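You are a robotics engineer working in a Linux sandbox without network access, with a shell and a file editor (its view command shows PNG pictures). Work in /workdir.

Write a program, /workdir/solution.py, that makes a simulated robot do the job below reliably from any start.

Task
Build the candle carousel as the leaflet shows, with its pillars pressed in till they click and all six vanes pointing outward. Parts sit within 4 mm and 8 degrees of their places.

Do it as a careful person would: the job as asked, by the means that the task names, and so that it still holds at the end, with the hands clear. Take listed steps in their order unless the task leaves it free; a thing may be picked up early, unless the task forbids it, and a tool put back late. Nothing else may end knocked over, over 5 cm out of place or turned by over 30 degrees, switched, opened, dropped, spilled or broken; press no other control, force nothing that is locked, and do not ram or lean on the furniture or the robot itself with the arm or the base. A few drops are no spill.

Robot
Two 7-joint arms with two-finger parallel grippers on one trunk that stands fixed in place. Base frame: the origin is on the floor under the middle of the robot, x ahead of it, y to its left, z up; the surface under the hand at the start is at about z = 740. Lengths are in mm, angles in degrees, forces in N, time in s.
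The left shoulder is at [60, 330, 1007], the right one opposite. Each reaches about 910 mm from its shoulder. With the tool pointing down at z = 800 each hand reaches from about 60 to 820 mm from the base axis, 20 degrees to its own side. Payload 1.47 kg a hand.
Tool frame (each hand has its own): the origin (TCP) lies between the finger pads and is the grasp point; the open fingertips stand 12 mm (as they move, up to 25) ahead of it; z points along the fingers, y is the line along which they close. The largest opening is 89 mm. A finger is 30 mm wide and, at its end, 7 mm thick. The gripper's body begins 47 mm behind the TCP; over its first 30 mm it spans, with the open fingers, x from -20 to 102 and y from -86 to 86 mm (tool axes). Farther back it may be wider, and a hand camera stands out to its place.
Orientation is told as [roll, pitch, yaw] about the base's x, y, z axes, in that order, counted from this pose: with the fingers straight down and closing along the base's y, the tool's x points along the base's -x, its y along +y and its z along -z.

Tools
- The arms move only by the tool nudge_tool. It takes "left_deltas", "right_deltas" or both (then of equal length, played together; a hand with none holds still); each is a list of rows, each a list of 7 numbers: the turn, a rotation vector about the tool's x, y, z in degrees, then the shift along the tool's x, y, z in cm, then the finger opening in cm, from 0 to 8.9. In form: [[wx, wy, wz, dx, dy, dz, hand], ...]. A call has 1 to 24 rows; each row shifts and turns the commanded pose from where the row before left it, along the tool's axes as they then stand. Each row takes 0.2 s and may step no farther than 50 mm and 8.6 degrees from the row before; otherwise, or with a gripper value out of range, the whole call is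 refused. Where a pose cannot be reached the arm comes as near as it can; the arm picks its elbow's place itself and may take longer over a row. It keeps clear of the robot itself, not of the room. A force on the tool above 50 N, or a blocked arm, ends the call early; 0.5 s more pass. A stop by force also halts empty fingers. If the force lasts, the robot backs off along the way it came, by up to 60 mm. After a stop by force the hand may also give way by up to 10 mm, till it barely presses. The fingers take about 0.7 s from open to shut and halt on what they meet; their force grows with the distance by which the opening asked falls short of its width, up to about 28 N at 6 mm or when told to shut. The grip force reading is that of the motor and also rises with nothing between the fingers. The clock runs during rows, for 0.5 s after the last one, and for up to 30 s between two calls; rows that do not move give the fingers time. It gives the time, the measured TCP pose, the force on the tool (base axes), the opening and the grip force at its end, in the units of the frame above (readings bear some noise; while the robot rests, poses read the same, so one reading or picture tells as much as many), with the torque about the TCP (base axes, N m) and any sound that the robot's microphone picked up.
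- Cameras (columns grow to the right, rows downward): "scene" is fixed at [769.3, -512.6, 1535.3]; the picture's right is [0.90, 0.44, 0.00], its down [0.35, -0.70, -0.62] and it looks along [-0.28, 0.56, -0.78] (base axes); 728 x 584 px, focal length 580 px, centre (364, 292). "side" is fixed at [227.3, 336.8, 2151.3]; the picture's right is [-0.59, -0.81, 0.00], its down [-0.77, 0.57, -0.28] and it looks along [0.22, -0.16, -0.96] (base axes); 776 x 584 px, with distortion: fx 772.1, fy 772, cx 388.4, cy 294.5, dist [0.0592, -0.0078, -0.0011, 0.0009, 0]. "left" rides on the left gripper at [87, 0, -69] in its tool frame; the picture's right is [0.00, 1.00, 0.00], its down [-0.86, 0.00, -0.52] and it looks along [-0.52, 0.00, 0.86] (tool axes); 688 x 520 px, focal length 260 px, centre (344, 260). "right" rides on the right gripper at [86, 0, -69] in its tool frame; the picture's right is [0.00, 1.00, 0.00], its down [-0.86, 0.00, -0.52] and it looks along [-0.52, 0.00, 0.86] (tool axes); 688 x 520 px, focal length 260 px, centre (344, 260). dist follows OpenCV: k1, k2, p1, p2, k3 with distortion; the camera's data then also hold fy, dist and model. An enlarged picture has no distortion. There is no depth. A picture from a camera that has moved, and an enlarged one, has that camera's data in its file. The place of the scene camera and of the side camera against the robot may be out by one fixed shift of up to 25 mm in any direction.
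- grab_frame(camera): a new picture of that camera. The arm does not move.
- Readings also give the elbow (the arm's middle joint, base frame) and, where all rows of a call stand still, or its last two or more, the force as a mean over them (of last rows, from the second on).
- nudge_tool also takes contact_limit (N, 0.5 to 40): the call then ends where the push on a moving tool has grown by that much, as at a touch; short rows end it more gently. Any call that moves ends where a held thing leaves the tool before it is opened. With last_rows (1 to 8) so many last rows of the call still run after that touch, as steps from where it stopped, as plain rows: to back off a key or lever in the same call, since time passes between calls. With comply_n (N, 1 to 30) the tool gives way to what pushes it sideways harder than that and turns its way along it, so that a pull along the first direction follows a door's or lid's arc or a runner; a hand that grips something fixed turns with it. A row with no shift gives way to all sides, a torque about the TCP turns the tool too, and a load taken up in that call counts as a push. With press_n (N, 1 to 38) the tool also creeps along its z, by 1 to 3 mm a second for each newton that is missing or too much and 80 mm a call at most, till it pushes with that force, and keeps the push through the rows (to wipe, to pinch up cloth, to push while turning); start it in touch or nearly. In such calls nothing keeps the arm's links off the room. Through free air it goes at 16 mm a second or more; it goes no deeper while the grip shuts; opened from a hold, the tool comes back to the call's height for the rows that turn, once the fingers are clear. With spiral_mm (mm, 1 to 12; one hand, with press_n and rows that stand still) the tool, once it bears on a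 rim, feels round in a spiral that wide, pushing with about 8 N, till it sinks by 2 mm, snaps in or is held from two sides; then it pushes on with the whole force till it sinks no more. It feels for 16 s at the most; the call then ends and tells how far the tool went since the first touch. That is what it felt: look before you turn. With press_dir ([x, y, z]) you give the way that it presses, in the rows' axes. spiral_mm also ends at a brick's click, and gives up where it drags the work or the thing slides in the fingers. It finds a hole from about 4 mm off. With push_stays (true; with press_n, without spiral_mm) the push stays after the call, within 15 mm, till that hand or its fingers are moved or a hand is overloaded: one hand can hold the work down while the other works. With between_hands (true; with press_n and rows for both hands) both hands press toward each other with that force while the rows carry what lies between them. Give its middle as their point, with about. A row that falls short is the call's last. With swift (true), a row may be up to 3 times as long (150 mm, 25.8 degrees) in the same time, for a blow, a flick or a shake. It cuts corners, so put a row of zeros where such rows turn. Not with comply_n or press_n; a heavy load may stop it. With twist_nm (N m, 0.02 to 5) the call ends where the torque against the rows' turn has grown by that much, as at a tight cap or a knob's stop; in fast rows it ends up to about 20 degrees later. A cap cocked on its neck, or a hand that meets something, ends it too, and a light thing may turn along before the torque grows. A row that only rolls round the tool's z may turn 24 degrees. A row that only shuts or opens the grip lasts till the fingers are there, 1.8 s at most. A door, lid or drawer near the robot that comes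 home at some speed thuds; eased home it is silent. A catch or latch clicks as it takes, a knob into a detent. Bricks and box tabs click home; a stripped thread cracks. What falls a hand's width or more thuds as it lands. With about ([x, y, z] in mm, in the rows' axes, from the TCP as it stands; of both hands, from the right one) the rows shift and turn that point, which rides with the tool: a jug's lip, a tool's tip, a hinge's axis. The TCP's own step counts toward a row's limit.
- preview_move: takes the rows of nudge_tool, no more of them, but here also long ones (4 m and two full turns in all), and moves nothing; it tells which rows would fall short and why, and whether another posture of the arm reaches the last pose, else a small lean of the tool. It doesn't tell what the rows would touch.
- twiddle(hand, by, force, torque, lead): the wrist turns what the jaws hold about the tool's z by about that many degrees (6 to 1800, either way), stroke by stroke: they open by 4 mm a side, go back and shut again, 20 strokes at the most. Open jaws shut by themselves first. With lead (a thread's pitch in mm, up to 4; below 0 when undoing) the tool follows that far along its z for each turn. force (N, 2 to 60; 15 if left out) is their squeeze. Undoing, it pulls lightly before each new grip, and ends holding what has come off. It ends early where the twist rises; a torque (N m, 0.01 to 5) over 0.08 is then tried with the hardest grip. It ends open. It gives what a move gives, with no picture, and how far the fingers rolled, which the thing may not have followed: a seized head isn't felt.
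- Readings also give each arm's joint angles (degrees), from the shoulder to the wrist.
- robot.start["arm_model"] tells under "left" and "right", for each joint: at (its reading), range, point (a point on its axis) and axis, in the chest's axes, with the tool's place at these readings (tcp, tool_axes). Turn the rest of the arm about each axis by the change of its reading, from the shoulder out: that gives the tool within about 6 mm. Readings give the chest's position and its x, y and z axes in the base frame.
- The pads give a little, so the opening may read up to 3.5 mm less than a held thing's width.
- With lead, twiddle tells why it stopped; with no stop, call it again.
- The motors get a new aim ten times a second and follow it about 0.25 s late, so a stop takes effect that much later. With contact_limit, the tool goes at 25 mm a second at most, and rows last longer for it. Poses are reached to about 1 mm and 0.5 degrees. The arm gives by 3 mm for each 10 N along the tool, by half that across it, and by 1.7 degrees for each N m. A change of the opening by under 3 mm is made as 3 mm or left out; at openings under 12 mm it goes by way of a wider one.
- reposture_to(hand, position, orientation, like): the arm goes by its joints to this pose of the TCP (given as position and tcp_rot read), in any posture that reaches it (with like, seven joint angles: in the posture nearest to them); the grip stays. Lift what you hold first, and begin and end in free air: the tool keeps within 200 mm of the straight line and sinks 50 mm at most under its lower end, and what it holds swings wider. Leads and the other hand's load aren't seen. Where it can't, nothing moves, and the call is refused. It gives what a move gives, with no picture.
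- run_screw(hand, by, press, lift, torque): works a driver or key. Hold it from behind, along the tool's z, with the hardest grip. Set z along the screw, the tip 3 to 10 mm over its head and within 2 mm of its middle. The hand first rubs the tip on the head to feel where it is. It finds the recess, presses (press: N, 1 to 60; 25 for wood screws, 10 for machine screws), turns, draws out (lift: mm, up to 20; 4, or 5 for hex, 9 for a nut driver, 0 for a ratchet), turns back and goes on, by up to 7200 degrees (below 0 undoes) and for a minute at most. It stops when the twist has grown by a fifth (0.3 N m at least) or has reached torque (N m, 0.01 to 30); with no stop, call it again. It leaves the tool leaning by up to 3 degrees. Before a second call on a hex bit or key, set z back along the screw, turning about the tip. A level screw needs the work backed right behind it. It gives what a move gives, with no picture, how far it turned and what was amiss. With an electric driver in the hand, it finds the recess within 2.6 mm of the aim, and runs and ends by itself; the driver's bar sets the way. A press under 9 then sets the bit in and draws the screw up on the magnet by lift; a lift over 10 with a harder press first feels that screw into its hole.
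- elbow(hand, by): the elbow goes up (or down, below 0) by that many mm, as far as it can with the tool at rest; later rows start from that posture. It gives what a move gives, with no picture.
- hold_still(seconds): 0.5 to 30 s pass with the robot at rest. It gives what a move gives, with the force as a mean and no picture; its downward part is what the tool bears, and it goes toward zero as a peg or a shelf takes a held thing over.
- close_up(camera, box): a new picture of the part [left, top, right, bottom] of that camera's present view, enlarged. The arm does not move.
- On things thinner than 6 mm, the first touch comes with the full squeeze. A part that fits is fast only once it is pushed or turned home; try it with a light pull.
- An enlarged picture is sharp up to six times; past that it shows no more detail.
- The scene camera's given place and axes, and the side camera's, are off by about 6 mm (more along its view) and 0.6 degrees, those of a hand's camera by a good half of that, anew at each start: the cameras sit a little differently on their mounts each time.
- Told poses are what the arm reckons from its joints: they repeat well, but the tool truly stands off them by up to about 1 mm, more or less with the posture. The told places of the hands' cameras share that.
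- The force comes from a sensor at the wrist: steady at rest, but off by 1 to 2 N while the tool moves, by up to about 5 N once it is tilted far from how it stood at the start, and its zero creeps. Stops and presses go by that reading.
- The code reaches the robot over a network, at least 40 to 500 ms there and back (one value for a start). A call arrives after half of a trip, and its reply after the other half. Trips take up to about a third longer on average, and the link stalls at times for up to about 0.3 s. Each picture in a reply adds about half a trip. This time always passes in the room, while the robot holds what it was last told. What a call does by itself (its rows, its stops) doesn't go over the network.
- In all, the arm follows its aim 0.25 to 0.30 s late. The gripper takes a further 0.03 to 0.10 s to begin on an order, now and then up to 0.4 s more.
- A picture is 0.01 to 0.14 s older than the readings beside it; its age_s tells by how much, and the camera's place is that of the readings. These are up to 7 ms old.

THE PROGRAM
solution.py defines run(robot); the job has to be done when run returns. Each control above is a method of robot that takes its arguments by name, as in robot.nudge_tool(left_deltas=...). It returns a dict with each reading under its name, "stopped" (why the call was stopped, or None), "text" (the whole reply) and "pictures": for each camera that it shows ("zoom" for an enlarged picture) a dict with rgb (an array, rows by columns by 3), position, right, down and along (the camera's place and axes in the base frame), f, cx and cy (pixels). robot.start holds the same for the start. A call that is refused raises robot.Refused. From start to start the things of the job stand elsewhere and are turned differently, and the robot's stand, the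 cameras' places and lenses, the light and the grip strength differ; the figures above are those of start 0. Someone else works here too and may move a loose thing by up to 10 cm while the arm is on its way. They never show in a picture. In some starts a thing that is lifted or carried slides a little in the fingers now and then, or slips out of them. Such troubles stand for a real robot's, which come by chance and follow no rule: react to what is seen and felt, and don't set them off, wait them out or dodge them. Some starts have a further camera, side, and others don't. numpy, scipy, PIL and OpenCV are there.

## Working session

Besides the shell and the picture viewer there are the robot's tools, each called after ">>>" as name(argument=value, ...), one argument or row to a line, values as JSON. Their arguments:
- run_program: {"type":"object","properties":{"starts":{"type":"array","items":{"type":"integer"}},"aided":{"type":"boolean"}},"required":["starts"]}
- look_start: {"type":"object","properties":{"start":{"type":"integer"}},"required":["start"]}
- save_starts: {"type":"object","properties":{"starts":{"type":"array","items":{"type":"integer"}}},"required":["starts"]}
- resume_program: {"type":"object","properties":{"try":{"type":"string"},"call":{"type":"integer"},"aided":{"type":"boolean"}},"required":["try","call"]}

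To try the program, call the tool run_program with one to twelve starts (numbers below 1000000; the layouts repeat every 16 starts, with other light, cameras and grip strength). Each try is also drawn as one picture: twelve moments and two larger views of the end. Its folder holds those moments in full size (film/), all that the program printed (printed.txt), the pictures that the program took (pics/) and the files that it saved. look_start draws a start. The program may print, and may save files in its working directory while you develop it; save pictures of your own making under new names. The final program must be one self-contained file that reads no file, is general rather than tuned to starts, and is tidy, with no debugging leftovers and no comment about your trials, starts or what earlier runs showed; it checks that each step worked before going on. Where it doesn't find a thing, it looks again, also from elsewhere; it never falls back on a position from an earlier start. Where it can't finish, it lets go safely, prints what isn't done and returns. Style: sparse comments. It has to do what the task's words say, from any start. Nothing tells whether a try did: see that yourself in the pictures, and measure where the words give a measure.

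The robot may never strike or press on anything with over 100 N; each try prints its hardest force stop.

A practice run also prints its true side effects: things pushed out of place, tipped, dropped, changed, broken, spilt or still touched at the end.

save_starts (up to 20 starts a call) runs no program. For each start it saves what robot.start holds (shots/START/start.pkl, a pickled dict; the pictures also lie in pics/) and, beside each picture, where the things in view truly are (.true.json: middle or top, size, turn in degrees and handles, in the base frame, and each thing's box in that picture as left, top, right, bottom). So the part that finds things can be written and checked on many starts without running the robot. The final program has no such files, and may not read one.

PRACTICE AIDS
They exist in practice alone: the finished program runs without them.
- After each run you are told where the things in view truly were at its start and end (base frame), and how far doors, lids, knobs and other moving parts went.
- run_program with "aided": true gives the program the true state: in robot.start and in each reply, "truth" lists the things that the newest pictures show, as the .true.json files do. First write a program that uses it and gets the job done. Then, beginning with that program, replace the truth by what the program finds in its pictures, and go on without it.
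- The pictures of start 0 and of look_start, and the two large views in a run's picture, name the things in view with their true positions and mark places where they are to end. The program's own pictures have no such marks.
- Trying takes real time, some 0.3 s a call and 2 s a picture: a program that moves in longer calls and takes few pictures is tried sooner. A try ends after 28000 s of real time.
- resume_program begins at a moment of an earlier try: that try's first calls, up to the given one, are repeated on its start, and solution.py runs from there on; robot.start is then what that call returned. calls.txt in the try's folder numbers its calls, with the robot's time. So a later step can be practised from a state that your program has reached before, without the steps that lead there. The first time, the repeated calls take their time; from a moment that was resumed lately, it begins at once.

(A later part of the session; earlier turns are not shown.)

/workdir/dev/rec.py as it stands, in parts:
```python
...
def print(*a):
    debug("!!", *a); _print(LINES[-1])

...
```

>>> run_program(
  starts=[47,52,54,56,58,61],
)

```text
start 47: the program ran to its end; ended at 1372 s after 673 calls; force stops 0; side effects: none; picture: runs/024_start47/film.png
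truly, at the start (base frame, mm): carousel base middle [646.0, 200.0, 758.0], turned -86.0 degrees; green turntable middle [737.0, 398.0, 823.0], turned -91.0 degrees; red toadstool middle [547.0, 585.0, 772.0], turned -91.0 degrees; red toadstool middle [472.0, 500.0, 763.0], turned 138.0 degrees; red toadstool middle [471.0, 376.0, 763.0], turned 124.0 degrees; carousel top plate middle [721.0, 542.0, 777.0], turned -91.0 degrees; red fan hub middle [620.0, 411.0, 774.0], turned -91.0 degrees; fan vane middle [534.0, -27.0, 763.0], turned -99.0 degrees; fan vane middle [515.0, -140.0, 763.0], turned -99.0 degrees; fan vane middle [603.0, -38.0, 763.0], turned -99.0 degrees; fan vane middle [584.0, -152.0, 763.0], turned -99.0 degrees; fan vane middle [672.0, -50.0, 763.0], turned -99.0 degrees; fan vane middle [653.0, -163.0, 763.0], turned -99.0 degrees; thin red candle middle [607.0, 583.0, 779.0], turned -91.0 degrees; thin red candle middle [605.0, 525.0, 779.0], turned -91.0 degrees; thin red candle middle [538.0, 417.0, 779.0], turned -91.0 degrees
truly, at the end (base frame, mm): carousel base middle [647.0, 200.0, 758.0], turned -86.0 degrees; green turntable middle [647.0, 200.0, 827.0], turned -115.0 degrees; red toadstool middle [645.0, 228.0, 787.0], turned 33.0 degrees; red toadstool middle [672.0, 188.0, 787.0], turned -44.0 degrees; red toadstool middle [624.0, 184.0, 787.0], turned 14.0 degrees; carousel top plate middle [647.0, 199.0, 876.0], turned -86.0 degrees; red fan hub middle [647.0, 200.0, 913.0], turned -116.0 degrees; fan vane middle [682.0, 146.0, 912.0], turned -56.0 degrees; fan vane middle [675.0, 257.0, 912.0], turned 64.0 degrees; fan vane middle [582.0, 196.0, 912.0], turned -176.0 degrees; fan vane middle [611.0, 253.0, 912.0],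 turned 124.0 degrees; fan vane middle [711.0, 204.0, 912.0], turned 4.0 degrees; fan vane middle [618.0, 142.0, 912.0], turned -116.0 degrees; thin red candle middle [653.0, 112.0, 797.0], turned -67.0 degrees; thin red candle middle [641.0, 287.0, 797.0], turned -89.0 degrees; thin red candle middle [559.0, 194.0, 797.0], turned 171.0 degrees
Setback: the hub is no longer where it was
The carousel is built.

start 52: the program ran to its end; ended at 1752 s after 886 calls; force stops 0; side effects: none; picture: runs/024_start52/film.png
truly, at the start (base frame, mm): carousel base middle [639.0, -51.0, 758.0], turned -94.0 degrees; green turntable middle [717.0, 153.0, 823.0], turned -98.0 degrees; red toadstool middle [553.0, 418.0, 750.0], turned 2.0 degrees; red toadstool middle [541.0, 302.0, 772.0], turned -98.0 degrees; red toadstool middle [533.0, 245.0, 772.0], turned -98.0 degrees; carousel top plate middle [717.0, 299.0, 777.0], turned -98.0 degrees; red fan hub middle [609.0, 146.0, 774.0], turned 3.0 degrees; fan vane middle [519.0, -207.0, 755.0], turned -29.0 degrees; fan vane middle [605.0, -460.0, 755.0], turned 48.0 degrees; fan vane middle [598.0, -256.0, 763.0], turned -96.0 degrees; fan vane middle [587.0, -370.0, 763.0], turned -96.0 degrees; fan vane middle [668.0, -262.0, 763.0], turned -96.0 degrees; fan vane middle [657.0, -377.0, 763.0], turned -96.0 degrees; thin red candle middle [608.0, 352.0, 779.0], turned -98.0 degrees; thin red candle middle [600.0, 294.0, 779.0], turned -98.0 degrees; thin red candle middle [522.0, 194.0, 779.0], turned -98.0 degrees
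truly, at the end (base frame, mm): carousel base middle [639.0, -51.0, 758.0], turned -94.0 degrees; green turntable middle [638.0, -52.0, 827.0], turned -95.0 degrees; red toadstool middle [627.0, -26.0, 788.0], turned -103.0 degrees; red toadstool middle [666.0, -54.0, 788.0], turned -13.0 degrees; red toadstool middle [622.0, -74.0, 787.0], turned -4.0 degrees; carousel top plate middle [638.0, -52.0, 876.0], turned 176.0 degrees; red fan hub middle [637.0, -53.0, 913.0], turned -17.0 degrees; fan vane middle [576.0, -34.0, 910.0], turned 163.0 degrees; fan vane middle [736.0, 23.0, 756.0], turned 167.0 degrees; fan vane middle [699.0, -71.0, 914.0], turned -17.0 degrees; fan vane middle [590.0, -97.0, 907.0], turned -137.0 degrees; fan vane middle [652.0, -116.0, 910.0], turned -76.0 degrees; fan vane middle [622.0, 9.0, 914.0], turned 103.0 degrees; thin red candle middle [551.0, -45.0, 797.0], turned 86.0 degrees; thin red candle middle [645.0, 36.0, 797.0], turned 73.0 degrees; thin red candle middle [727.0, -57.0, 797.0], turned -127.0 degrees
Setback: the toadstool has to be grasped in another way
Setback: the top plate slipped out of the fingers
Setback: the vane slipped out of the fingers
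Setback: the vane slipped out of the fingers
Setback: the vane is no longer where it was
Setback: a vane is not in its place
Setback: no way to grasp a vane as it seems to lie
Setback: no way to grasp a vane as it seems to lie
Setback: no way to grasp a vane as it seems to lie
Setback: no way to grasp a vane as it seems to lie
Setback: no way to grasp a vane as it seems to lie
Setback: no way to grasp a vane as it seems to lie
Setback: no way to grasp a vane as it seems to lie
Setback: no way to grasp a vane as it seems to lie
Not done: vane (1 not in place, 0 not clicked)

start 54: the program ran to its end; ended at 1360 s after 675 calls; force stops 0; side effects: none; picture: runs/024_start54/film.png
truly, at the start (base frame, mm): carousel base middle [495.0, -24.0, 758.0], turned -95.0 degrees; green turntable middle [575.0, 178.0, 823.0], turned -94.0 degrees; red toadstool middle [320.0, 388.0, 763.0], turned -48.0 degrees; red toadstool middle [318.0, 326.0, 763.0], turned 2.0 degrees; red toadstool middle [317.0, 137.0, 763.0], turned 85.0 degrees; carousel top plate middle [564.0, 323.0, 777.0], turned -94.0 degrees; red fan hub middle [459.0, 195.0, 774.0], turned -94.0 degrees; fan vane middle [331.0, -381.0, 752.0], turned 74.0 degrees; fan vane middle [380.0, -375.0, 763.0], turned -87.0 degrees; fan vane middle [443.0, -256.0, 763.0], turned -87.0 degrees; fan vane middle [450.0, -371.0, 763.0], turned -87.0 degrees; fan vane middle [513.0, -251.0, 763.0], turned -86.0 degrees; fan vane middle [478.0, -482.0, 752.0], turned -7.0 degrees; thin red candle middle [452.0, 368.0, 779.0], turned -94.0 degrees; thin red candle middle [448.0, 310.0, 779.0], turned -94.0 degrees; thin red candle middle [377.0, 205.0, 779.0], turned -94.0 degrees
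truly, at the end (base frame, mm): carousel base middle [495.0, -24.0, 758.0], turned -95.0 degrees; green turntable middle [495.0, -24.0, 827.0], turned -123.0 degrees; red toadstool middle [496.0, 4.0, 787.0], turned 46.0 degrees; red toadstool middle [519.0, -39.0, 787.0], turned 62.0 degrees; red toadstool middle [470.0, -37.0, 787.0], turned 113.0 degrees; carousel top plate middle [495.0, -24.0, 876.0], turned -5.0 degrees; red fan hub middle [495.0, -25.0, 913.0], turned -35.0 degrees; fan vane middle [437.0, -52.0, 912.0], turned -155.0 degrees; fan vane middle [443.0, 12.0, 912.0], turned 145.0 degrees; fan vane middle [490.0, -89.0, 912.0], turned -95.0 degrees; fan vane middle [548.0, -61.0, 912.0], turned -35.0 degrees; fan vane middle [501.0, 39.0, 912.0], turned 85.0 degrees; fan vane middle [553.0, 3.0, 912.0], turned 25.0 degrees; thin red candle middle [408.0, -17.0, 797.0], turned 68.0 degrees; thin red candle middle [488.0, -112.0, 797.0], turned -140.0 degrees; thin red candle middle [503.0, 64.0, 797.0], turned 14.0 degrees
The carousel is built.

start 56: the program ran to its end; ended at 1676 s after 737 calls; force stops 0; side effects: none; picture: runs/024_start56/film.png
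truly, at the start (base frame, mm): carousel base middle [465.0, 51.0, 758.0], turned -82.0 degrees; green turntable middle [532.0, 284.0, 823.0], turned -90.0 degrees; red toadstool middle [338.0, 467.0, 772.0], turned -90.0 degrees; red toadstool middle [338.0, 409.0, 772.0], turned -90.0 degrees; red toadstool middle [298.0, 410.0, 763.0], turned 79.0 degrees; carousel top plate middle [513.0, 428.0, 777.0], turned -90.0 degrees; red fan hub middle [435.0, 306.0, 774.0], turned 89.0 degrees; fan vane middle [328.0, -208.0, 763.0], turned -98.0 degrees; fan vane middle [313.0, -322.0, 763.0], turned -98.0 degrees; fan vane middle [398.0, -217.0, 763.0], turned -98.0 degrees; fan vane middle [379.0, -410.0, 755.0], turned 39.0 degrees; fan vane middle [467.0, -227.0, 763.0], turned -98.0 degrees; fan vane middle [407.0, -138.0, 752.0], turned 168.0 degrees; thin red candle middle [398.0, 467.0, 779.0], turned -90.0 degrees; thin red candle middle [398.0, 409.0, 779.0], turned -90.0 degrees; thin red candle middle [333.0, 299.0, 779.0], turned -90.0 degrees
truly, at the end (base frame, mm): carousel base middle [465.0, 51.0, 758.0], turned -82.0 degrees; green turntable middle [465.0, 51.0, 827.0], turned 11.0 degrees; red toadstool middle [491.0, 42.0, 787.0], turned -49.0 degrees; red toadstool middle [444.0, 33.0, 787.0], turned -172.0 degrees; red toadstool middle [459.0, 79.0, 787.0], turned -17.0 degrees; carousel top plate middle [466.0, 51.0, 876.0], turned -82.0 degrees; red fan hub middle [465.0, 52.0, 913.0], turned -20.0 degrees; fan vane middle [455.0, 115.0, 912.0], turned 100.0 degrees; fan vane middle [515.0, 92.0, 912.0], turned 39.0 degrees; fan vane middle [405.0, 74.0, 912.0], turned 159.0 degrees; fan vane middle [415.0, 11.0, 912.0], turned -140.0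 degrees; fan vane middle [525.0, 29.0, 912.0], turned -20.0 degrees; fan vane middle [476.0, -12.0, 912.0], turned -80.0 degrees; thin red candle middle [453.0, 139.0, 797.0], turned -24.0 degrees; thin red candle middle [552.0, 64.0, 797.0], turned -93.0 degrees; thin red candle middle [478.0, -36.0, 797.0], turned -107.0 degrees
Setback: the toadstool is no longer where it was
Setback: the vane slipped out of the fingers
The carousel is built.

start 58: the program ran to its end; ended at 1229 s after 623 calls; force stops 0; side effects: none; picture: runs/024_start58/film.png
truly, at the start (base frame, mm): carousel base middle [524.0, 11.0, 758.0], turned -99.0 degrees; green turntable middle [577.0, 236.0, 823.0], turned -97.0 degrees; red toadstool middle [405.0, 440.0, 772.0], turned -97.0 degrees; red toadstool middle [363.0, 424.0, 763.0], turned -106.0 degrees; red toadstool middle [317.0, 267.0, 763.0], turned -52.0 degrees; carousel top plate middle [574.0, 382.0, 777.0], turned -97.0 degrees; red fan hub middle [445.0, 219.0, 774.0], turned -94.0 degrees; fan vane middle [336.0, -151.0, 755.0], turned -53.0 degrees; fan vane middle [449.0, -415.0, 755.0], turned 110.0 degrees; fan vane middle [431.0, -204.0, 763.0], turned -92.0 degrees; fan vane middle [428.0, -319.0, 763.0], turned -92.0 degrees; fan vane middle [336.0, -290.0, 755.0], turned 13.0 degrees; fan vane middle [498.0, -321.0, 763.0], turned -92.0 degrees; thin red candle middle [465.0, 433.0, 779.0], turned -97.0 degrees; thin red candle middle [458.0, 376.0, 779.0], turned -97.0 degrees; thin red candle middle [381.0, 274.0, 779.0], turned -97.0 degrees
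truly, at the end (base frame, mm): carousel base middle [524.0, 11.0, 758.0], turned -99.0 degrees; green turntable middle [524.0, 11.0, 827.0], turned -135.0 degrees; red toadstool middle [497.0, 4.0, 787.0], turned -5.0 degrees; red toadstool middle [531.0, 38.0, 787.0], turned -53.0 degrees; red toadstool middle [544.0, -9.0, 787.0], turned -34.0 degrees; carousel top plate middle [524.0, 11.0, 876.0], turned -9.0 degrees; red fan hub middle [524.0, 12.0, 913.0], turned 118.0 degrees; fan vane middle [555.0, -45.0, 912.0], turned -62.0 degrees; fan vane middle [558.0, 66.0, 912.0], turned 58.0 degrees; fan vane middle [490.0, -43.0, 912.0], turned -122.0 degrees; fan vane middle [588.0, 10.0, 912.0], turned -2.0 degrees; fan vane middle [460.0, 13.0, 912.0], turned 178.0 degrees; fan vane middle [493.0, 68.0, 912.0], turned 118.0 degrees; thin red candle middle [538.0, 98.0, 797.0], turned -30.0 degrees; thin red candle middle [509.0, -76.0, 797.0], turned -162.0 degrees; thin red candle middle [611.0, -2.0, 797.0], turned -88.0 degrees
The carousel is built.

start 61: the program ran to its end; ended at 1283 s after 653 calls; force stops 0; side effects: none; picture: runs/024_start61/film.png
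truly, at the start (base frame, mm): carousel base middle [650.0, 99.0, 758.0], turned -91.0 degrees; green turntable middle [716.0, 324.0, 823.0], turned -90.0 degrees; red toadstool middle [541.0, 569.0, 763.0], turned -104.0 degrees; red toadstool middle [522.0, 449.0, 772.0], turned -90.0 degrees; red toadstool middle [467.0, 534.0, 763.0], turned -139.0 degrees; carousel top plate middle [697.0, 468.0, 777.0], turned -90.0 degrees; red fan hub middle [598.0, 304.0, 774.0], turned -23.0 degrees; fan vane middle [487.0, -69.0, 755.0], turned 21.0 degrees; fan vane middle [527.0, -286.0, 755.0], turned 75.0 degrees; fan vane middle [647.0, -323.0, 752.0], turned 152.0 degrees; fan vane middle [594.0, -215.0, 763.0], turned -88.0 degrees; fan vane middle [660.0, -97.0, 763.0], turned -88.0 degrees; fan vane middle [664.0, -212.0, 763.0], turned -88.0 degrees; thin red candle middle [583.0, 507.0, 779.0], turned -90.0 degrees; thin red candle middle [582.0, 449.0, 779.0], turned -90.0 degrees; thin red candle middle [517.0, 339.0, 779.0], turned -90.0 degrees
truly, at the end (base frame, mm): carousel base middle [650.0, 99.0, 758.0], turned -91.0 degrees; green turntable middle [650.0, 98.0, 827.0], turned -32.0 degrees; red toadstool middle [663.0, 74.0, 787.0], turned 12.0 degrees; red toadstool middle [665.0, 122.0, 787.0], turned 4.0 degrees; red toadstool middle [622.0, 100.0, 788.0], turned -85.0 degrees; carousel top plate middle [650.0, 99.0, 876.0], turned 179.0 degrees; red fan hub middle [651.0, 98.0, 913.0], turned -103.0 degrees; fan vane middle [604.0, 142.0, 912.0], turned 137.0 degrees; fan vane middle [697.0, 54.0, 912.0], turned -43.0 degrees; fan vane middle [636.0, 36.0, 912.0], turned -103.0 degrees; fan vane middle [712.0, 116.0, 912.0], turned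 17.0 degrees; fan vane middle [589.0, 80.0, 912.0], turned -163.0 degrees; fan vane middle [666.0, 161.0, 912.0], turned 77.0 degrees; thin red candle middle [648.0, 11.0, 797.0], turned -81.0 degrees; thin red candle middle [651.0, 187.0, 797.0], turned 39.0 degrees; thin red candle middle [738.0, 98.0, 797.0], turned 139.0 degrees
The carousel is built.
```

```bash
cd /workdir; ls runs/024_start52; ls runs/024_start52/pics/*.png | wc -l; grep -n -i "left the tool" runs/024_start52/calls.txt | cut -c1-200; tail -5 runs/024_start52/calls.txt | cut -c1-200; python3 - <<'EOF'
import cv2,glob,numpy as np
fs=sorted(glob.glob('runs/024_start52/pics/*.png'),key=lambda f:int(f.split('/')[-1].split('_')[0]))
print(len(fs),[f.split('/')[-1] for f in fs[-40:]])
sel=fs[-38:-14]
ims=[]
for f in sel:
    im=cv2.resize(cv2.imread(f),(344,260),interpolation=cv2.INTER_AREA); cv2.putText(im,f.split('/')[-1][:-4],(3,14),0,.5,(0,255,255),1); ims.append(im)
cv2.imwrite('v/a.png',np.vstack([np.hstack(ims[i:i+4]) for i in range(0,24,4)]))
EOF
```

```text
calls.txt
film
film.png
pics
printed.txt
solution.py
152
882 1743.5 s nudge_tool
883 1744.7 s hold_still
884 1744.8 s close_up
885 1748.9 s preview_move
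886 1751.8 s nudge_tool
152 ['737_zoom.png', '745_zoom.png', '750_zoom.png', '756_zoom.png', '761_zoom.png', '766_zoom.png', '770_zoom.png', '774_zoom.png', '780_zoom.png', '788_zoom.png', '795_zoom.png', '807_zoom.png', '813_zoom.png', '824_zoom.png', '831_zoom.png', '836_zoom.png', '840_zoom.png', '844_zoom.png', '851_zoom.png', '855_zoom.png', '859_zoom.png', '863_zoom.png', '867_zoom.png', '871_zoom.png', '876_left.png', '882_right.png', '889_zoom.png', '894_zoom.png', '898_zoom.png', '904_zoom.png', '908_zoom.png', '912_zoom.png', '918_zoom.png', '922_zoom.png', '927_zoom.png', '932_zoom.png', '936_zoom.png', '940_zoom.png', '944_zoom.png', '948_zoom.png']
```

View /workdir/v/a.png

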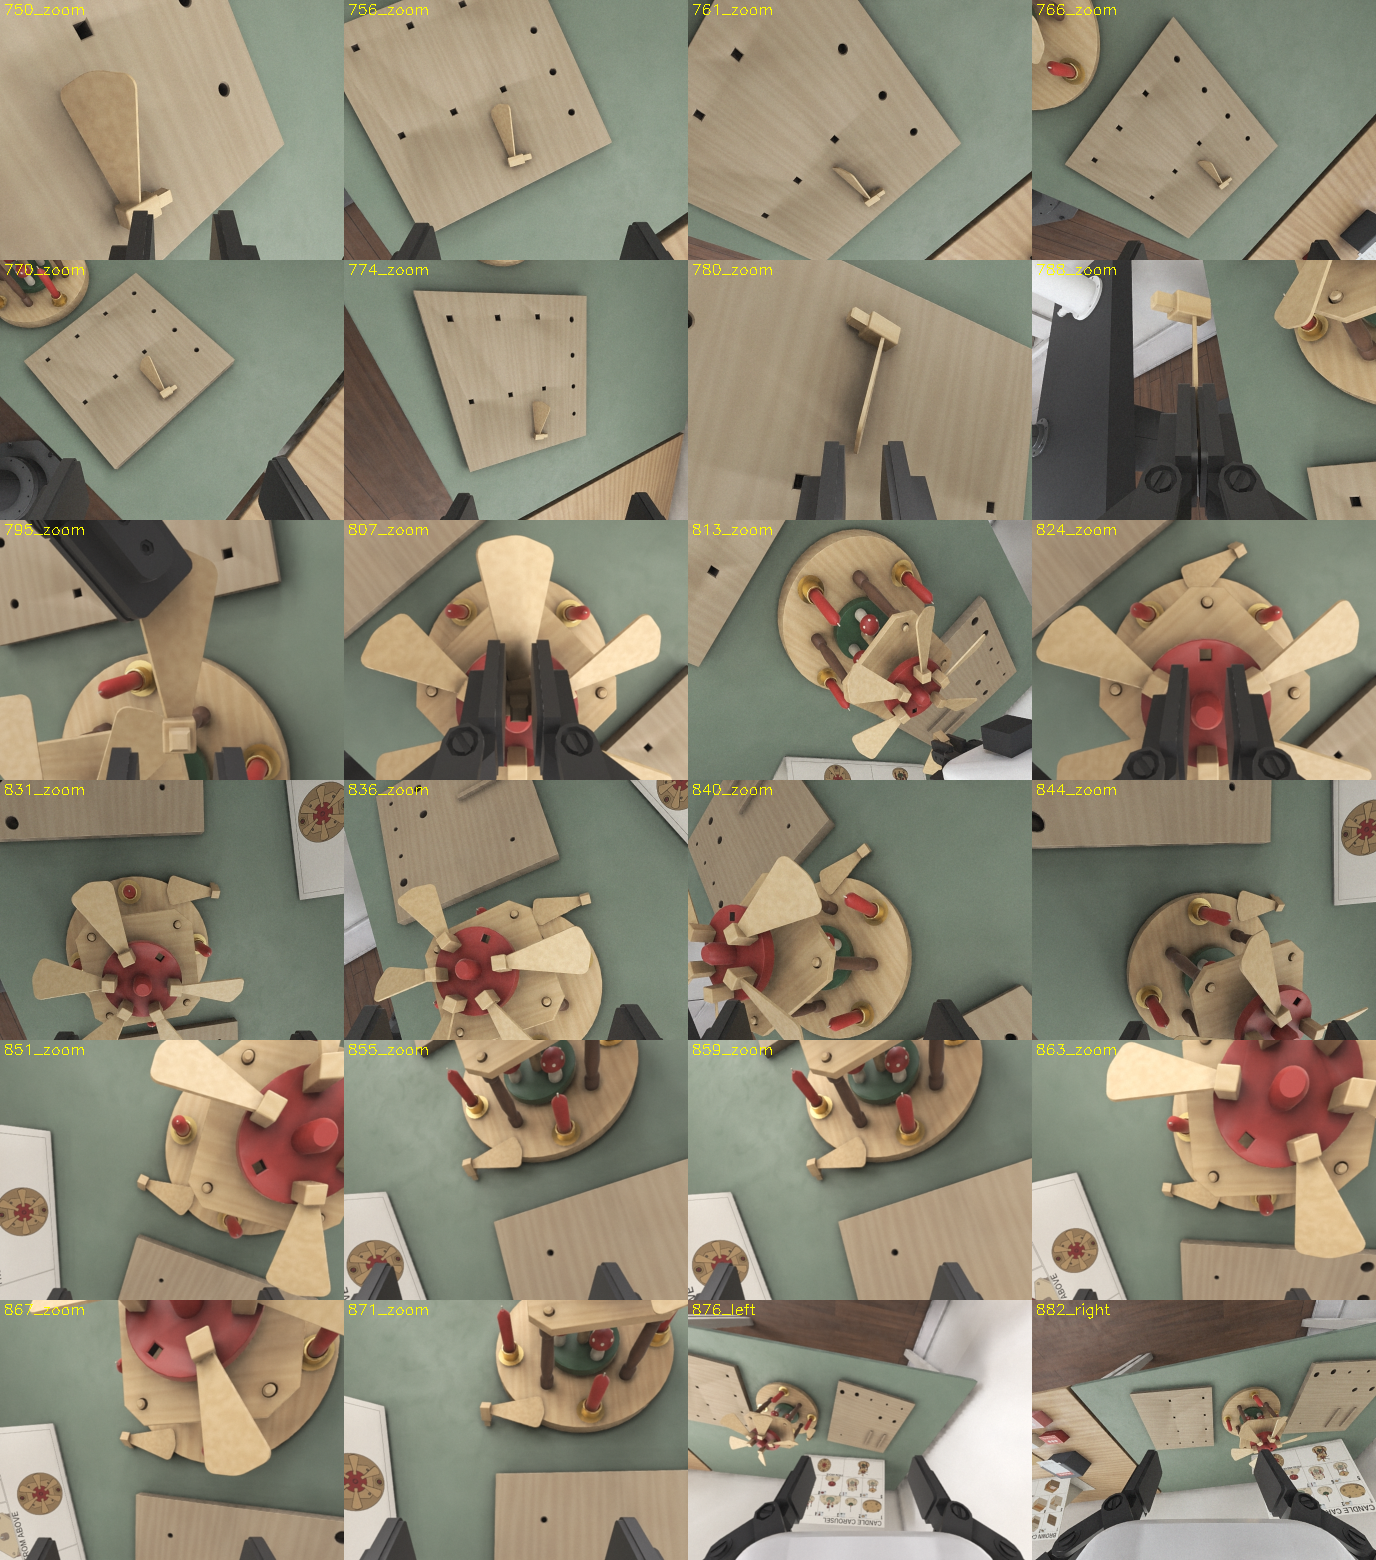

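```bash
cd /workdir; ls; ls runs/024_start52 | head; ls runs/024_start52/pics | tail -40; tail -30 runs/024_start52/printed.txt; sed -n '755,875p' runs/024_start52/calls.txt | cut -c1-160
```

```text
build.sh
dev
keep
mont.py
pics
runs
shots
solution.py
src
src_016
src_017
src_018
src_019
src_020
src_022
src_023
src_024
start0
truths.py
v
calls.txt
film
film.png
pics
printed.txt
solution.py
859_zoom.json
859_zoom.png
863_zoom.json
863_zoom.png
867_zoom.json
867_zoom.png
871_zoom.json
871_zoom.png
876_left.json
876_left.png
882_right.json
882_right.png
889_zoom.json
889_zoom.png
894_zoom.json
894_zoom.png
898_zoom.json
898_zoom.png
904_zoom.json
904_zoom.png
908_zoom.json
908_zoom.png
912_zoom.json
912_zoom.png
918_zoom.json
918_zoom.png
922_zoom.json
922_zoom.png
927_zoom.json
927_zoom.png
932_zoom.json
932_zoom.png
936_zoom.json
936_zoom.png
940_zoom.json
940_zoom.png
944_zoom.json
944_zoom.png
948_zoom.json
948_zoom.png
Setback: the toadstool has to be grasped in another way
Setback: the top plate slipped out of the fingers
Setback: the vane slipped out of the fingers
Setback: the vane slipped out of the fingers
Setback: the vane is no longer where it was
Setback: a vane is not in its place
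Setback: no way to grasp a vane as it seems to lie
Setback: no way to grasp a vane as it seems to lie
Setback: no way to grasp a vane as it seems to lie
Setback: no way to grasp a vane as it seems to lie
Setback: no way to grasp a vane as it seems to lie
Setback: no way to grasp a vane as it seems to lie
Setback: no way to grasp a vane as it seems to lie
Setback: no way to grasp a vane as it seems to lie
Not done: vane (1 not in place, 0 not clicked)
755 1523.4 s nudge_tool
756 1530.0 s nudge_tool
757 1531.2 s nudge_tool
758 1532.3 s hold_still
759 1537.2 s nudge_tool
760 1538.3 s nudge_tool
761 1540.5 s nudge_tool
762 1541.7 s hold_still
763 1541.8 s close_up
764 1542.9 s preview_move
765 1547.6 s nudge_tool
766 1547.9 s preview_move
767 1552.5 s nudge_tool
768 1553.7 s hold_still
769 1553.8 s close_up
770 1555.2 s elbow
771 1555.5 s preview_move
772 1558.7 s nudge_tool
773 1559.8 s hold_still
774 1560.0 s close_up
775 1561.8 s preview_move
776 1563.8 s nudge_tool
777 1564.9 s hold_still
778 1565.0 s close_up
779 1565.5 s preview_move
780 1569.5 s nudge_tool
781 1570.7 s hold_still
782 1570.8 s close_up
783 1573.8 s preview_move
784 1578.3 s nudge_tool
785 1578.6 s preview_move
786 1581.8 s nudge_tool
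787 1583.2 s nudge_tool
788 1584.4 s hold_still
789 1584.5 s close_up
790 1584.9 s preview_move
791 1587.5 s nudge_tool
792 1588.7 s hold_still
793 1588.8 s close_up
794 1593.1 s preview_move
795 1594.5 s nudge_tool
796 1595.6 s hold_still
797 1595.7 s close_up
798 1596.1 s preview_move
799 1598.7 s nudge_tool
800 1599.8 s hold_still
801 1600.0 s close_up
802 1604.1 s preview_move
803 1605.5 s nudge_tool
804 1606.6 s hold_still
805 1606.8 s close_up
806 1607.2 s preview_move
807 1609.8 s nudge_tool
808 1610.9 s hold_still
809 1611.1 s close_up
810 1613.7 s preview_move
811 1617.6 s nudge_tool
812 1618.4 s nudge_tool
813 1619.6 s hold_still
814 1619.7 s grab_frame
815 1621.1 s elbow
816 1621.3 s preview_move
817 1624.6 s nudge_tool
818 1626.3 s nudge_tool
819 1627.4 s hold_still
820 1627.5 s grab_frame
821 1628.9 s preview_move
822 1632.2 s nudge_tool
823 1632.5 s preview_move
824 1635.1 s nudge_tool
825 1636.3 s hold_still
826 1636.4 s close_up
827 1636.8 s preview_move
828 1643.0 s nudge_tool
829 1647.5 s nudge_tool
830 1648.6 s hold_still
831 1648.8 s close_up
832 1649.1 s preview_move
833 1653.8 s nudge_tool
834 1655.0 s hold_still
835 1655.1 s close_up
836 1655.4 s preview_move
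837 1659.3 s nudge_tool
838 1659.6 s preview_move
839 1662.2 s nudge_tool
840 1663.4 s hold_still
841 1663.5 s close_up
842 1663.9 s preview_move
843 1667.1 s nudge_tool
844 1668.3 s hold_still
845 1668.4 s close_up
846 1668.8 s preview_move
847 1670.8 s nudge_tool
848 1672.0 s hold_still
849 1672.1 s close_up
850 1696.9 s preview_move
851 1700.2 s nudge_tool
852 1700.5 s preview_move
853 1704.2 s nudge_tool
854 1705.3 s hold_still
855 1705.4 s close_up
856 1705.8 s preview_move
857 1708.6 s nudge_tool
858 1709.8 s hold_still
859 1709.9 s close_up
860 1715.0 s elbow
861 1715.3 s preview_move
862 1717.3 s nudge_tool
863 1718.4 s hold_still
864 1718.6 s close_up
865 1718.9 s preview_move
866 1722.2 s nudge_tool
867 1723.3 s hold_still
868 1723.5 s close_up
869 1727.6 s preview_move
870 1728.9 s nudge_tool
871 1730.0 s hold_still
872 1730.2 s close_up
873 1730.5 s preview_move
874 1733.3 s nudge_tool
875 1734.4 s hold_still
```

```bash
cd /workdir; wc -l src/*; cat src/90_job.py
```

```text
   148 src/10_geom.py
   193 src/20_parts.py
   124 src/30_kin.py
    83 src/40_world.py
   214 src/50_arm.py
   164 src/60_picture.py
   200 src/70_fit.py
   198 src/75_search.py
   323 src/80_grasps.py
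    19 src/85_steps.py
   216 src/88_eyes.py
   381 src/90_job.py
  2263 total


# ---------------------------------------------------------------- putting a part in

class Aim:
    """Guesses of how far a held part truly is from where it seems to be, weeded out by where it lands."""
    COUNT = 3000

    def __init__(self, sight, rng):
        self.rng, self.weights = rng, np.ones(self.COUNT)
        self.errors = rng.normal(size=(self.COUNT, 3)) * 0.8 + rng.normal(size=(self.COUNT, 1)) * sight
        self.errors *= rng.choice((1, 1, 2.2), (self.COUNT, 1))

    def missed(self, offset, sunk):
        off = norm((self.errors + offset)[:, :2], axis=1)
        expected = self.errors[:, 2] + 1.2 * np.maximum(2.8 - off, 0)
        self.weights *= (0.05 + ramp(off, 0.7, 1.6)) * (0.02 + np.exp(-0.5 * ((sunk - expected) / 0.7) ** 2))
        self.errors += self.rng.normal(size=self.errors.shape) * 0.15

    def best(self):
        offsets = grid(*[np.arange(-5, 5.1, 0.5)] * 2, [0])
        chances = [np.exp(-0.5 * np.sum((offset + self.errors)[:, :2] ** 2, 1)) @ self.weights for offset in offsets]
        return offsets[np.argmax(chances)]


class Insertion:
    """Puts the part that a hand holds into a seat, by sight and then by feel."""

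    def __init__(self, arm, eyes, parent, seat):
        self.arm, self.eyes, self.parent, self.seat = arm, eyes, parent, seat
        self.part, self.shape, self.depth = arm.held, arm.held.shape, STEP_OF[arm.held.shape].depth
        self.sight = unit(apply(self.tool_at(0), EYE) - (parent.pose @ seat)[:3, 3])

    def tool_at(self, height, offset=np.zeros(3)):
        at = self.parent.pose @ self.seat @ pose(p=height * Z)
        if self.shape is HUB or self.shape is PLATE and height > self.depth / 2:
            spindle = apply(self.arm.world.all(TURNTABLE)[0].pose, TURNTABLE.top)
            offset = offset + (spindle - at[:3, 3]) * (1, 1, 0)
        return shifted(at @ inv(self.arm.hold), offset)

    def height(self):
        return (inv(self.parent.pose @ self.seat) @ self.part.pose)[2, 3]

    def rise_to(self, height):
        self.arm.glide(shifted(self.arm.tool, (height - self.height()) * Z), step=4)

    def look(self, from_the_side=False):
        arm, eyes = self.arm, self.eyes
        under = arm.world.family(self.parent) if self.parent.shape is BASE else [self.parent]
        pictures = [eyes.snap(arm, self.part, *under)]
        seat = self.parent.pose @ self.seat
        eyes.expect_carousel(arm, pictures)
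        if max(apart(seat, self.parent.pose @ self.seat)) > 10:
            raise Setback("the seat of the %s has moved" % self.shape.name)
        as_expected = eyes.follow_held(arm, pictures, most=2.5)
        side = eyes.side_view(arm, pictures) if from_the_side or not as_expected else []
        if not (eyes.follow_held(arm, pictures + side) if side else as_expected):
            raise Setback("the %s was not made out in the hand" % self.shape.name)

    def approach(self):
        """Comes in high, as the part may have slid down in the fingers; a wide part stops where it hides nothing."""
        arm, peek = self.arm, {PLATE: 65, HUB: 45}.get(self.shape, 0)
        hovers = np.array([self.tool_at(self.depth + 14 + 24 * share, -unit(self.sight * (1, 1, 0)) * peek * share) for share in (1, 0.6, 0.3, 0)])
        gaps = arm.margins(hovers)
        fine = np.isfinite(arm.kin.best(hovers, 15)[0]) & (gaps >= min(gaps[-1] - 1, 6))
        arm.travel(hovers[fine.argmax() if fine.any() else -1])
        end_on = between(self.sight, Z) < 24 and not peek
        self.look(end_on)
        arm.glide(self.tool_at(self.depth + 14), step=5, contact_limit=5.0)
        if not peek and not end_on:
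            self.look()

    def peck(self, attempts, slack):
        """Lowers the part gently, a little aside each time that it lands on the rim; says whether it went in."""
        arm, aim, offset = self.arm, Aim(self.sight, self.arm.rng), np.zeros(3)
        above, rim = self.depth, 12.0 if self.shape is PLATE else self.depth
        for _ in range(attempts):
            arm.glide(self.tool_at(above + 4, offset), step=4, contact_limit=5.0)
            arm.settle()
            way = [self.tool_at(h, offset) for h in (above + 2.5, above - 4, min(above - 4, rim + 3), -5)]
            arm.glide(*way, step=(1.5, 1, 2.5, 1), contact_limit=3.0)
            above = rim if self.height() < rim + 8 else self.depth
            landed = self.part.pose[:3, 3] - (self.tool_at(self.depth) @ arm.hold)[:3, 3], above - self.height()
            debug("down", _, True, self.height(), arm.force, offset, landed[0])
            if slack / 2 < self.height() < above - 1:
                arm.glide(shifted(arm.tool, -(self.height() + 5) * Z), step=0.7, contact_limit=9.0)
                debug("on", self.height(), arm.force)
            if self.height() < slack:
                return True
            aim.missed(*landed)
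            offset = aim.best()
            self.rise_to(max(above, self.height()) + 4)
        self.rise_to(self.depth + 14)
        return False

    def run(self):
        slack = STEP_OF[self.shape].slack
        self.approach()
        if not self.peck(3, slack):
            self.look(from_the_side=True)
            if not self.peck(5, slack + 1.2):
                raise Setback("the %s did not go in" % self.shape.name)


# ---------------------------------------------------------------- the job

class Job:
    def __init__(self, robot):
        self.world = World()
        self.arms = [Arm(robot, side, self.world) for side in ("left", "right")]
        self.arms[0].other, self.arms[1].other = self.arms[::-1]
        self.eyes = Eyes(self.arms, self.world)
        self.reviews, self.last_seen, self.setbacks = dict(REVIEWS), None, 0
        # The last two come of reckoning with pictures or choices that turn out to be empty.
        self.mishaps = Setback, robot.Refused, ValueError, IndexError

    def free_seats(self, step):
        taken = [t.seat[:3, 3] for t in self.world.all(step.shape) if t.parent]
        return [seat for seat in step.seats if all(norm(seat[:3, 3] - at) > 15 for at in taken)]

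    def loose(self, shape):
        return [t for t in self.world.all(shape) if not t.parent]

    def plan(self, step):
        """The most awkward part goes first, while there is most room; easy parts take the awkward seats."""
        parent, seats, parts = self.world.all(step.parent)[0], self.free_seats(step), self.loose(step.shape)
        picks = {part: [Costs(arm, part) for arm in self.arms] for part in parts}
        places = [[Costs(arm, parts[0], parent.pose @ seat, step.depth + 14) for arm in self.arms] for seat in seats]
        strains = [min(20, *(costs.values.min() for costs in pair)) for pair in places]
        routes = {}
        for part in parts:
            best = NO_ROUTE
            for seat, pair, strain in zip(seats, places, strains):
                for pick, place in zip(picks[part], pair):
                    route = direct(pick, place, min(best.cost + 0.5 * strain, 25))
                    best = cheapest([best, route._replace(cost=route.cost - 0.5 * strain, seat=seat)])
            routes[part] = best
        for part in sorted(parts, key=lambda t: -routes[t].cost):
            if any(routes[t].cost < routes[part].cost and norm(t.middle - part.middle) < 55 for t in parts):
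                continue
            for i in np.argsort(strains)[:3]:
                for pick, place in zip(picks[part], places[i][::-1]) if routes[part].cost > 13 else ():
                    passed = handover(pick.usable(30), place, self.world)
                    routes[part] = cheapest([routes[part], passed._replace(seat=seats[i])])
                if routes[part].cost < 20:
                    break
            # Failing all else, the part is picked up anyhow and set down where there is room.
            if routes[part].cost > 25:
                anyhow = [Route(25 + grasp.cost, grasp) for pick in picks[part] for grasp in pick.usable(10)]
                routes[part] = cheapest([routes[part], *anyhow])
            if routes[part].first:
                return part, routes[part]
        raise Missing(parts[self.setbacks % len(parts)], "no way to grasp a %s as it seems to lie" % step.shape.name)

    def close_on(self, arm, part, grasp):
        """Comes to the part along the fingers and shuts them on it."""
        goal = part.pose @ grasp.tool
        reply = arm.glide(backed(goal, 28), backed(goal, 7), goal, step=(5, 4, 1.2), contact_limit=4.0)
        short = norm(arm.tool[:3, 3] - goal[:3, 3])
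        debug("close", bool(reply["stopped"]), short)
        if short > (2.5 if reply["stopped"] else 4):
            arm.glide(backed(arm.tool, HOVER - min(short, 30)), step=10)
            raise Setback("the fingers did not get round the %s" % part.shape.name)
        if reply["stopped"]:
            arm.glide(backed(arm.tool, 1.5))
        opening = arm.opening
        arm.fingers(0)
        debug("width", arm.width, arm.force)
        if not -1.5 < arm.width - grasp.width < 3.5:
            arm.fingers(opening)
            arm.glide(backed(arm.tool, HOVER), step=10)
            raise Setback("the fingers did not shut well on the %s" % part.shape.name)
        off = inv(goal) @ arm.tool
        arm.hold = inv(grasp.tool @ pose(turn(Y, rotvec(off[:3, :3])[1]), off[:3, 3] * (1, 0, 1)))
        arm.held, arm.grasp, part.hand = part, grasp, arm

    def let_go(self, arm, back=HOVER):
        part, arm.held = arm.held, None
        if part.hand is arm:
            part.hand = None
        arm.fingers(opening_for(arm.grasp.width, True))
        arm.glide(backed(arm.tool, 16), backed(arm.tool, back), step=(4, 20))

    def pick(self, part, grasp):
        arm, world = grasp.arm, self.world
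        arm.other.park()
        arm.opening = float(opening_for(grasp.width))
        arm.travel(backed(part.pose @ grasp.tool, HOVER))
        picture = self.eyes.snap(arm, part, border=30)
        before = part.pose #D
        quality = refit([part], [picture], world, (2, 2, 0.5), (1.2, 1.2, 3))
        debug("pick", part.shape.name, quality, part.pose[:3, 3] - before[:3, 3], rotvec(part.pose[:3, :3] @ before[:3, :3].T))
        if quality < 0.5:
            raise Missing(part, "the %s is no longer where it was" % part.shape.name)
        for board in world.all(BOARD):
            fit([board], [picture], world, (1, 1, 0.1), (0.01, 0.01, 0.2), 2.0, pose(p=part.middle))
        if world.gaps(backed(part.pose @ grasp.tool, APPROACH), arm.opening, world.standing(part)).min() < -1:
            raise Setback("there is less room at the %s than it seemed" % part.shape.name)
        part.origin = part.pose
        self.close_on(arm, part, grasp)
        clear = max(32, STEP_OF[part.shape].depth + 6)
        arm.glide(shifted(arm.tool, 18 * Z), shifted(arm.tool, clear * Z), step=(4, 10))

    def pass_on(self, route):
        giver, taker = route.first.arm, route.second.arm
        part = giver.held
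        giver.travel(route.meeting @ inv(giver.hold))
        own = self.eyes.snap(giver, part, border=25)
        taker.opening = float(opening_for(route.second.width))
        taker.travel(backed(part.pose @ route.second.tool, 110))
        if not self.eyes.follow_held(giver, [own], most=3.0):
            self.eyes.follow_held(giver, [own, self.eyes.snap(taker, part, border=30)])
        giver.settle()
        taker.glide(backed(part.pose @ route.second.tool, HOVER), step=15)
        try:
            before = part.pose #D
            quality = refit([part], [self.eyes.snap(taker, part)], self.world, 1.5, 2.5)
            debug("take", quality, part.pose[:3, 3] - before[:3, 3], rotvec(part.pose[:3, :3] @ before[:3, :3].T))
            if quality < 0.45:
                raise Setback("the %s was not made out in the other hand" % part.shape.name)
            self.close_on(taker, part, route.second)
        except Setback:
            taker.glide(backed(taker.tool, 70), step=15)
            raise
        self.let_go(giver, 110)
        taker.settle()

    def set_down(self, arm):
        pose_there = resting_place(arm)
        debug("set down", pose_there[:3, 3])
        arm.other.park()
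        arm.travel(shifted(pose_there @ inv(arm.hold), 35 * Z))
        self.lower(arm, 35.0)

    def lower(self, arm, height):
        """Lets the held part down till it touches, and lets go."""
        arm.glide(*(shifted(arm.tool, (z - height) * Z) for z in (8, -5)), step=(3, 1), contact_limit=3.0)
        self.let_go(arm)

    def deliver(self, step, planned):
        """Seats the part that a hand holds, by way of the other hand if that is better."""
        parent, seats = self.world.all(step.parent)[0], self.free_seats(step)
        for passes in range(3):
            arm = next(arm for arm in self.arms if arm.held)
            own = NO_ROUTE if planned is None else seating(arm, parent, [planned])
            if own.cost > 9:
                own = cheapest([seating(arm, parent, seats)])
            debug("seating", arm.side, own.cost)
            if own.cost > 9 and passes < 2:
                held = [Grasp(arm, inv(arm.hold), arm.grasp.width, 0.0)]
                other = NO_ROUTE
                for seat in sorted(seats, key=lambda seat: seat is not planned)[:3]:
                    if other.cost > 14:
                        place = Costs(arm.other, arm.held, parent.pose @ seat, step.depth + 14)
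                        other = cheapest([other, handover(held, place, self.world)._replace(seat=seat)])
                debug("handover", other.cost)
                if other.cost < own.cost:
                    self.pass_on(other)
                    planned = other.seat
                    continue
            if own.seat is None:
                self.set_down(arm)
                raise Setback("the %s has to be grasped in another way" % step.shape.name)
            return self.insert(arm, parent, own.seat)

    def insert(self, arm, parent, seat):
        part, clicks = arm.held, arm.clicks
        arm.other.park()
        Insertion(arm, self.eyes, parent, seat).run()
        part.parent, part.seat, part.clicked = parent, seat, arm.clicks > clicks
        self.let_go(arm)
        self.world.arrange(parent)
        self.eyes.confirm([part], [self.eyes.snap(arm, part, parent)])

    def press(self, pillar):
        """Presses on the top of a pillar with shut fingers till it clicks."""
        top = apply(pillar.pose, PILLAR.top)
        arm, tool = pressing(self.arms, pillar, top)
        arm.other.park()
        arm.opening = 0.0
        arm.travel(shifted(tool, 25 * Z))
        self.eyes.expect_carousel(arm, [self.eyes.snap(arm, *self.world.family(self.eyes.base))])
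        tool, clicks = shifted(tool, apply(pillar.pose, PILLAR.top) - top), arm.clicks
        touched = arm.glide(shifted(tool, 9 * Z), shifted(tool, -7 * Z), step=(4, 1), contact_limit=3.0)["stopped"]
        debug("touch", bool(touched), arm.tool[2, 3] - tool[2, 3])
        for push in (22.0, 38.0):
            if touched and arm.clicks == clicks:
                arm.nudge(arm.rows(np.array([arm.tool] * 9)), press_n=push, press_dir=(-arm.tool[2, :3]).tolist())
                debug("press", push, arm.clicks - clicks, arm.tool[2, 3] - tool[2, 3], arm.force)
        bottomed = touched and arm.force[2] > 33 and arm.tool[2, 3] < tool[2, 3] + 2
        arm.glide(shifted(arm.tool, 35 * Z), step=8)
        # One that stands at its full depth under the hardest push twice over has clicked already.
        pillar.clicked = arm.clicks > clicks or bottomed and self.setbacks > 0
        if not pillar.clicked:
            self.eyes.confirm([pillar], [self.eyes.snap(arm, pillar, self.eyes.base)])
            raise Setback("a pillar did not click")

    def unclicked(self, step):
        return [t for t in self.world.all(PILLAR) if step.shape is PILLAR and t.parent and not t.clicked]

    def pending(self):
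        return [step for step in STEPS if self.free_seats(step) or self.unclicked(step) or step.shape in self.reviews]

    def advance(self, step):
        """Does the next thing that the step still needs."""
        world, eyes, holder = self.world, self.eyes, next((arm for arm in self.arms if arm.held), None)
        if not eyes.ready:
            eyes.survey(25.0 * (self.setbacks % 3))
        elif holder and self.setbacks % 4 == 3:
            self.set_down(holder)
            raise Setback("the %s is to be grasped afresh" % step.shape.name)
        elif holder:
            self.deliver(step, None)
        elif self.free_seats(step):
            if self.last_seen is not None:
                near, self.last_seen = self.last_seen, None
                eyes.hunt(step.shape, near)
            if self.setbacks == 5:
                eyes.survey(25.0)
            if not self.loose(step.shape):
                eyes.hunt(step.shape)
            if not self.loose(step.shape):
                raise Setback("a %s was not found" % step.shape.name)
            part, route = self.plan(step)
            debug("PLAN", step.shape.name, route.first.arm.side, route.cost, route.first.width, coordinates(part.pose @ route.first.tool).round(), bool(route.second))
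            self.pick(part, route.first)
            self.deliver(step, route.seat)
        elif self.unclicked(step):
            self.press(self.unclicked(step)[0])
        else:
            eyes.confirm(world.all(*self.reviews[step.shape]), eyes.views(eyes.base.middle + 70 * Z, 330, 130, 3))
            del self.reviews[step.shape]

    def note(self, trouble):
        """Forgets what a setback has shown to be wrong, and steers later tries away from where it came about."""
        print("Setback:", trouble)
        self.setbacks += 1
        for arm in self.arms:
            arm.troubles.append(arm.tool)
        if isinstance(trouble, Missing):
            self.last_seen = trouble.part.middle
            self.world.things = [t for t in self.world.things if t not in self.world.family(trouble.part)]

    def build(self):
        for _ in range(70):
            if not self.pending() or self.setbacks > 9:
                break
            try:
                self.advance(self.pending()[0])
            except self.mishaps as trouble:
                self.note(trouble)
            else:
                self.setbacks = 0
                for arm in self.arms:
                    arm.troubles = []

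    def finish(self):
        """Sets down what is still held, takes the hands clear and says how the job stands."""
        for arm in sorted(self.arms, key=lambda arm: not arm.held):
            for attempt in range(4):
                try:
                    if arm.held and attempt < 2:
                        self.set_down(arm)
                    elif arm.held:
                        self.lower(arm, apply(arm.held.pose, arm.held.shape.corners)[:, 2].min() - self.world.table)
                    arm.park()
                except self.mishaps as trouble:
                    print("Setback:", trouble)
        for step in self.pending():
            counts = len(self.free_seats(step)), len(self.unclicked(step))
            print("Not done: %s (%d not in place, %d not clicked)" % (step.shape.name, *counts))
        if not self.pending():
            print("The carousel is built.")


def run(robot):
    job = Job(robot)
    try:
        job.build()
    finally:
        job.finish()
```

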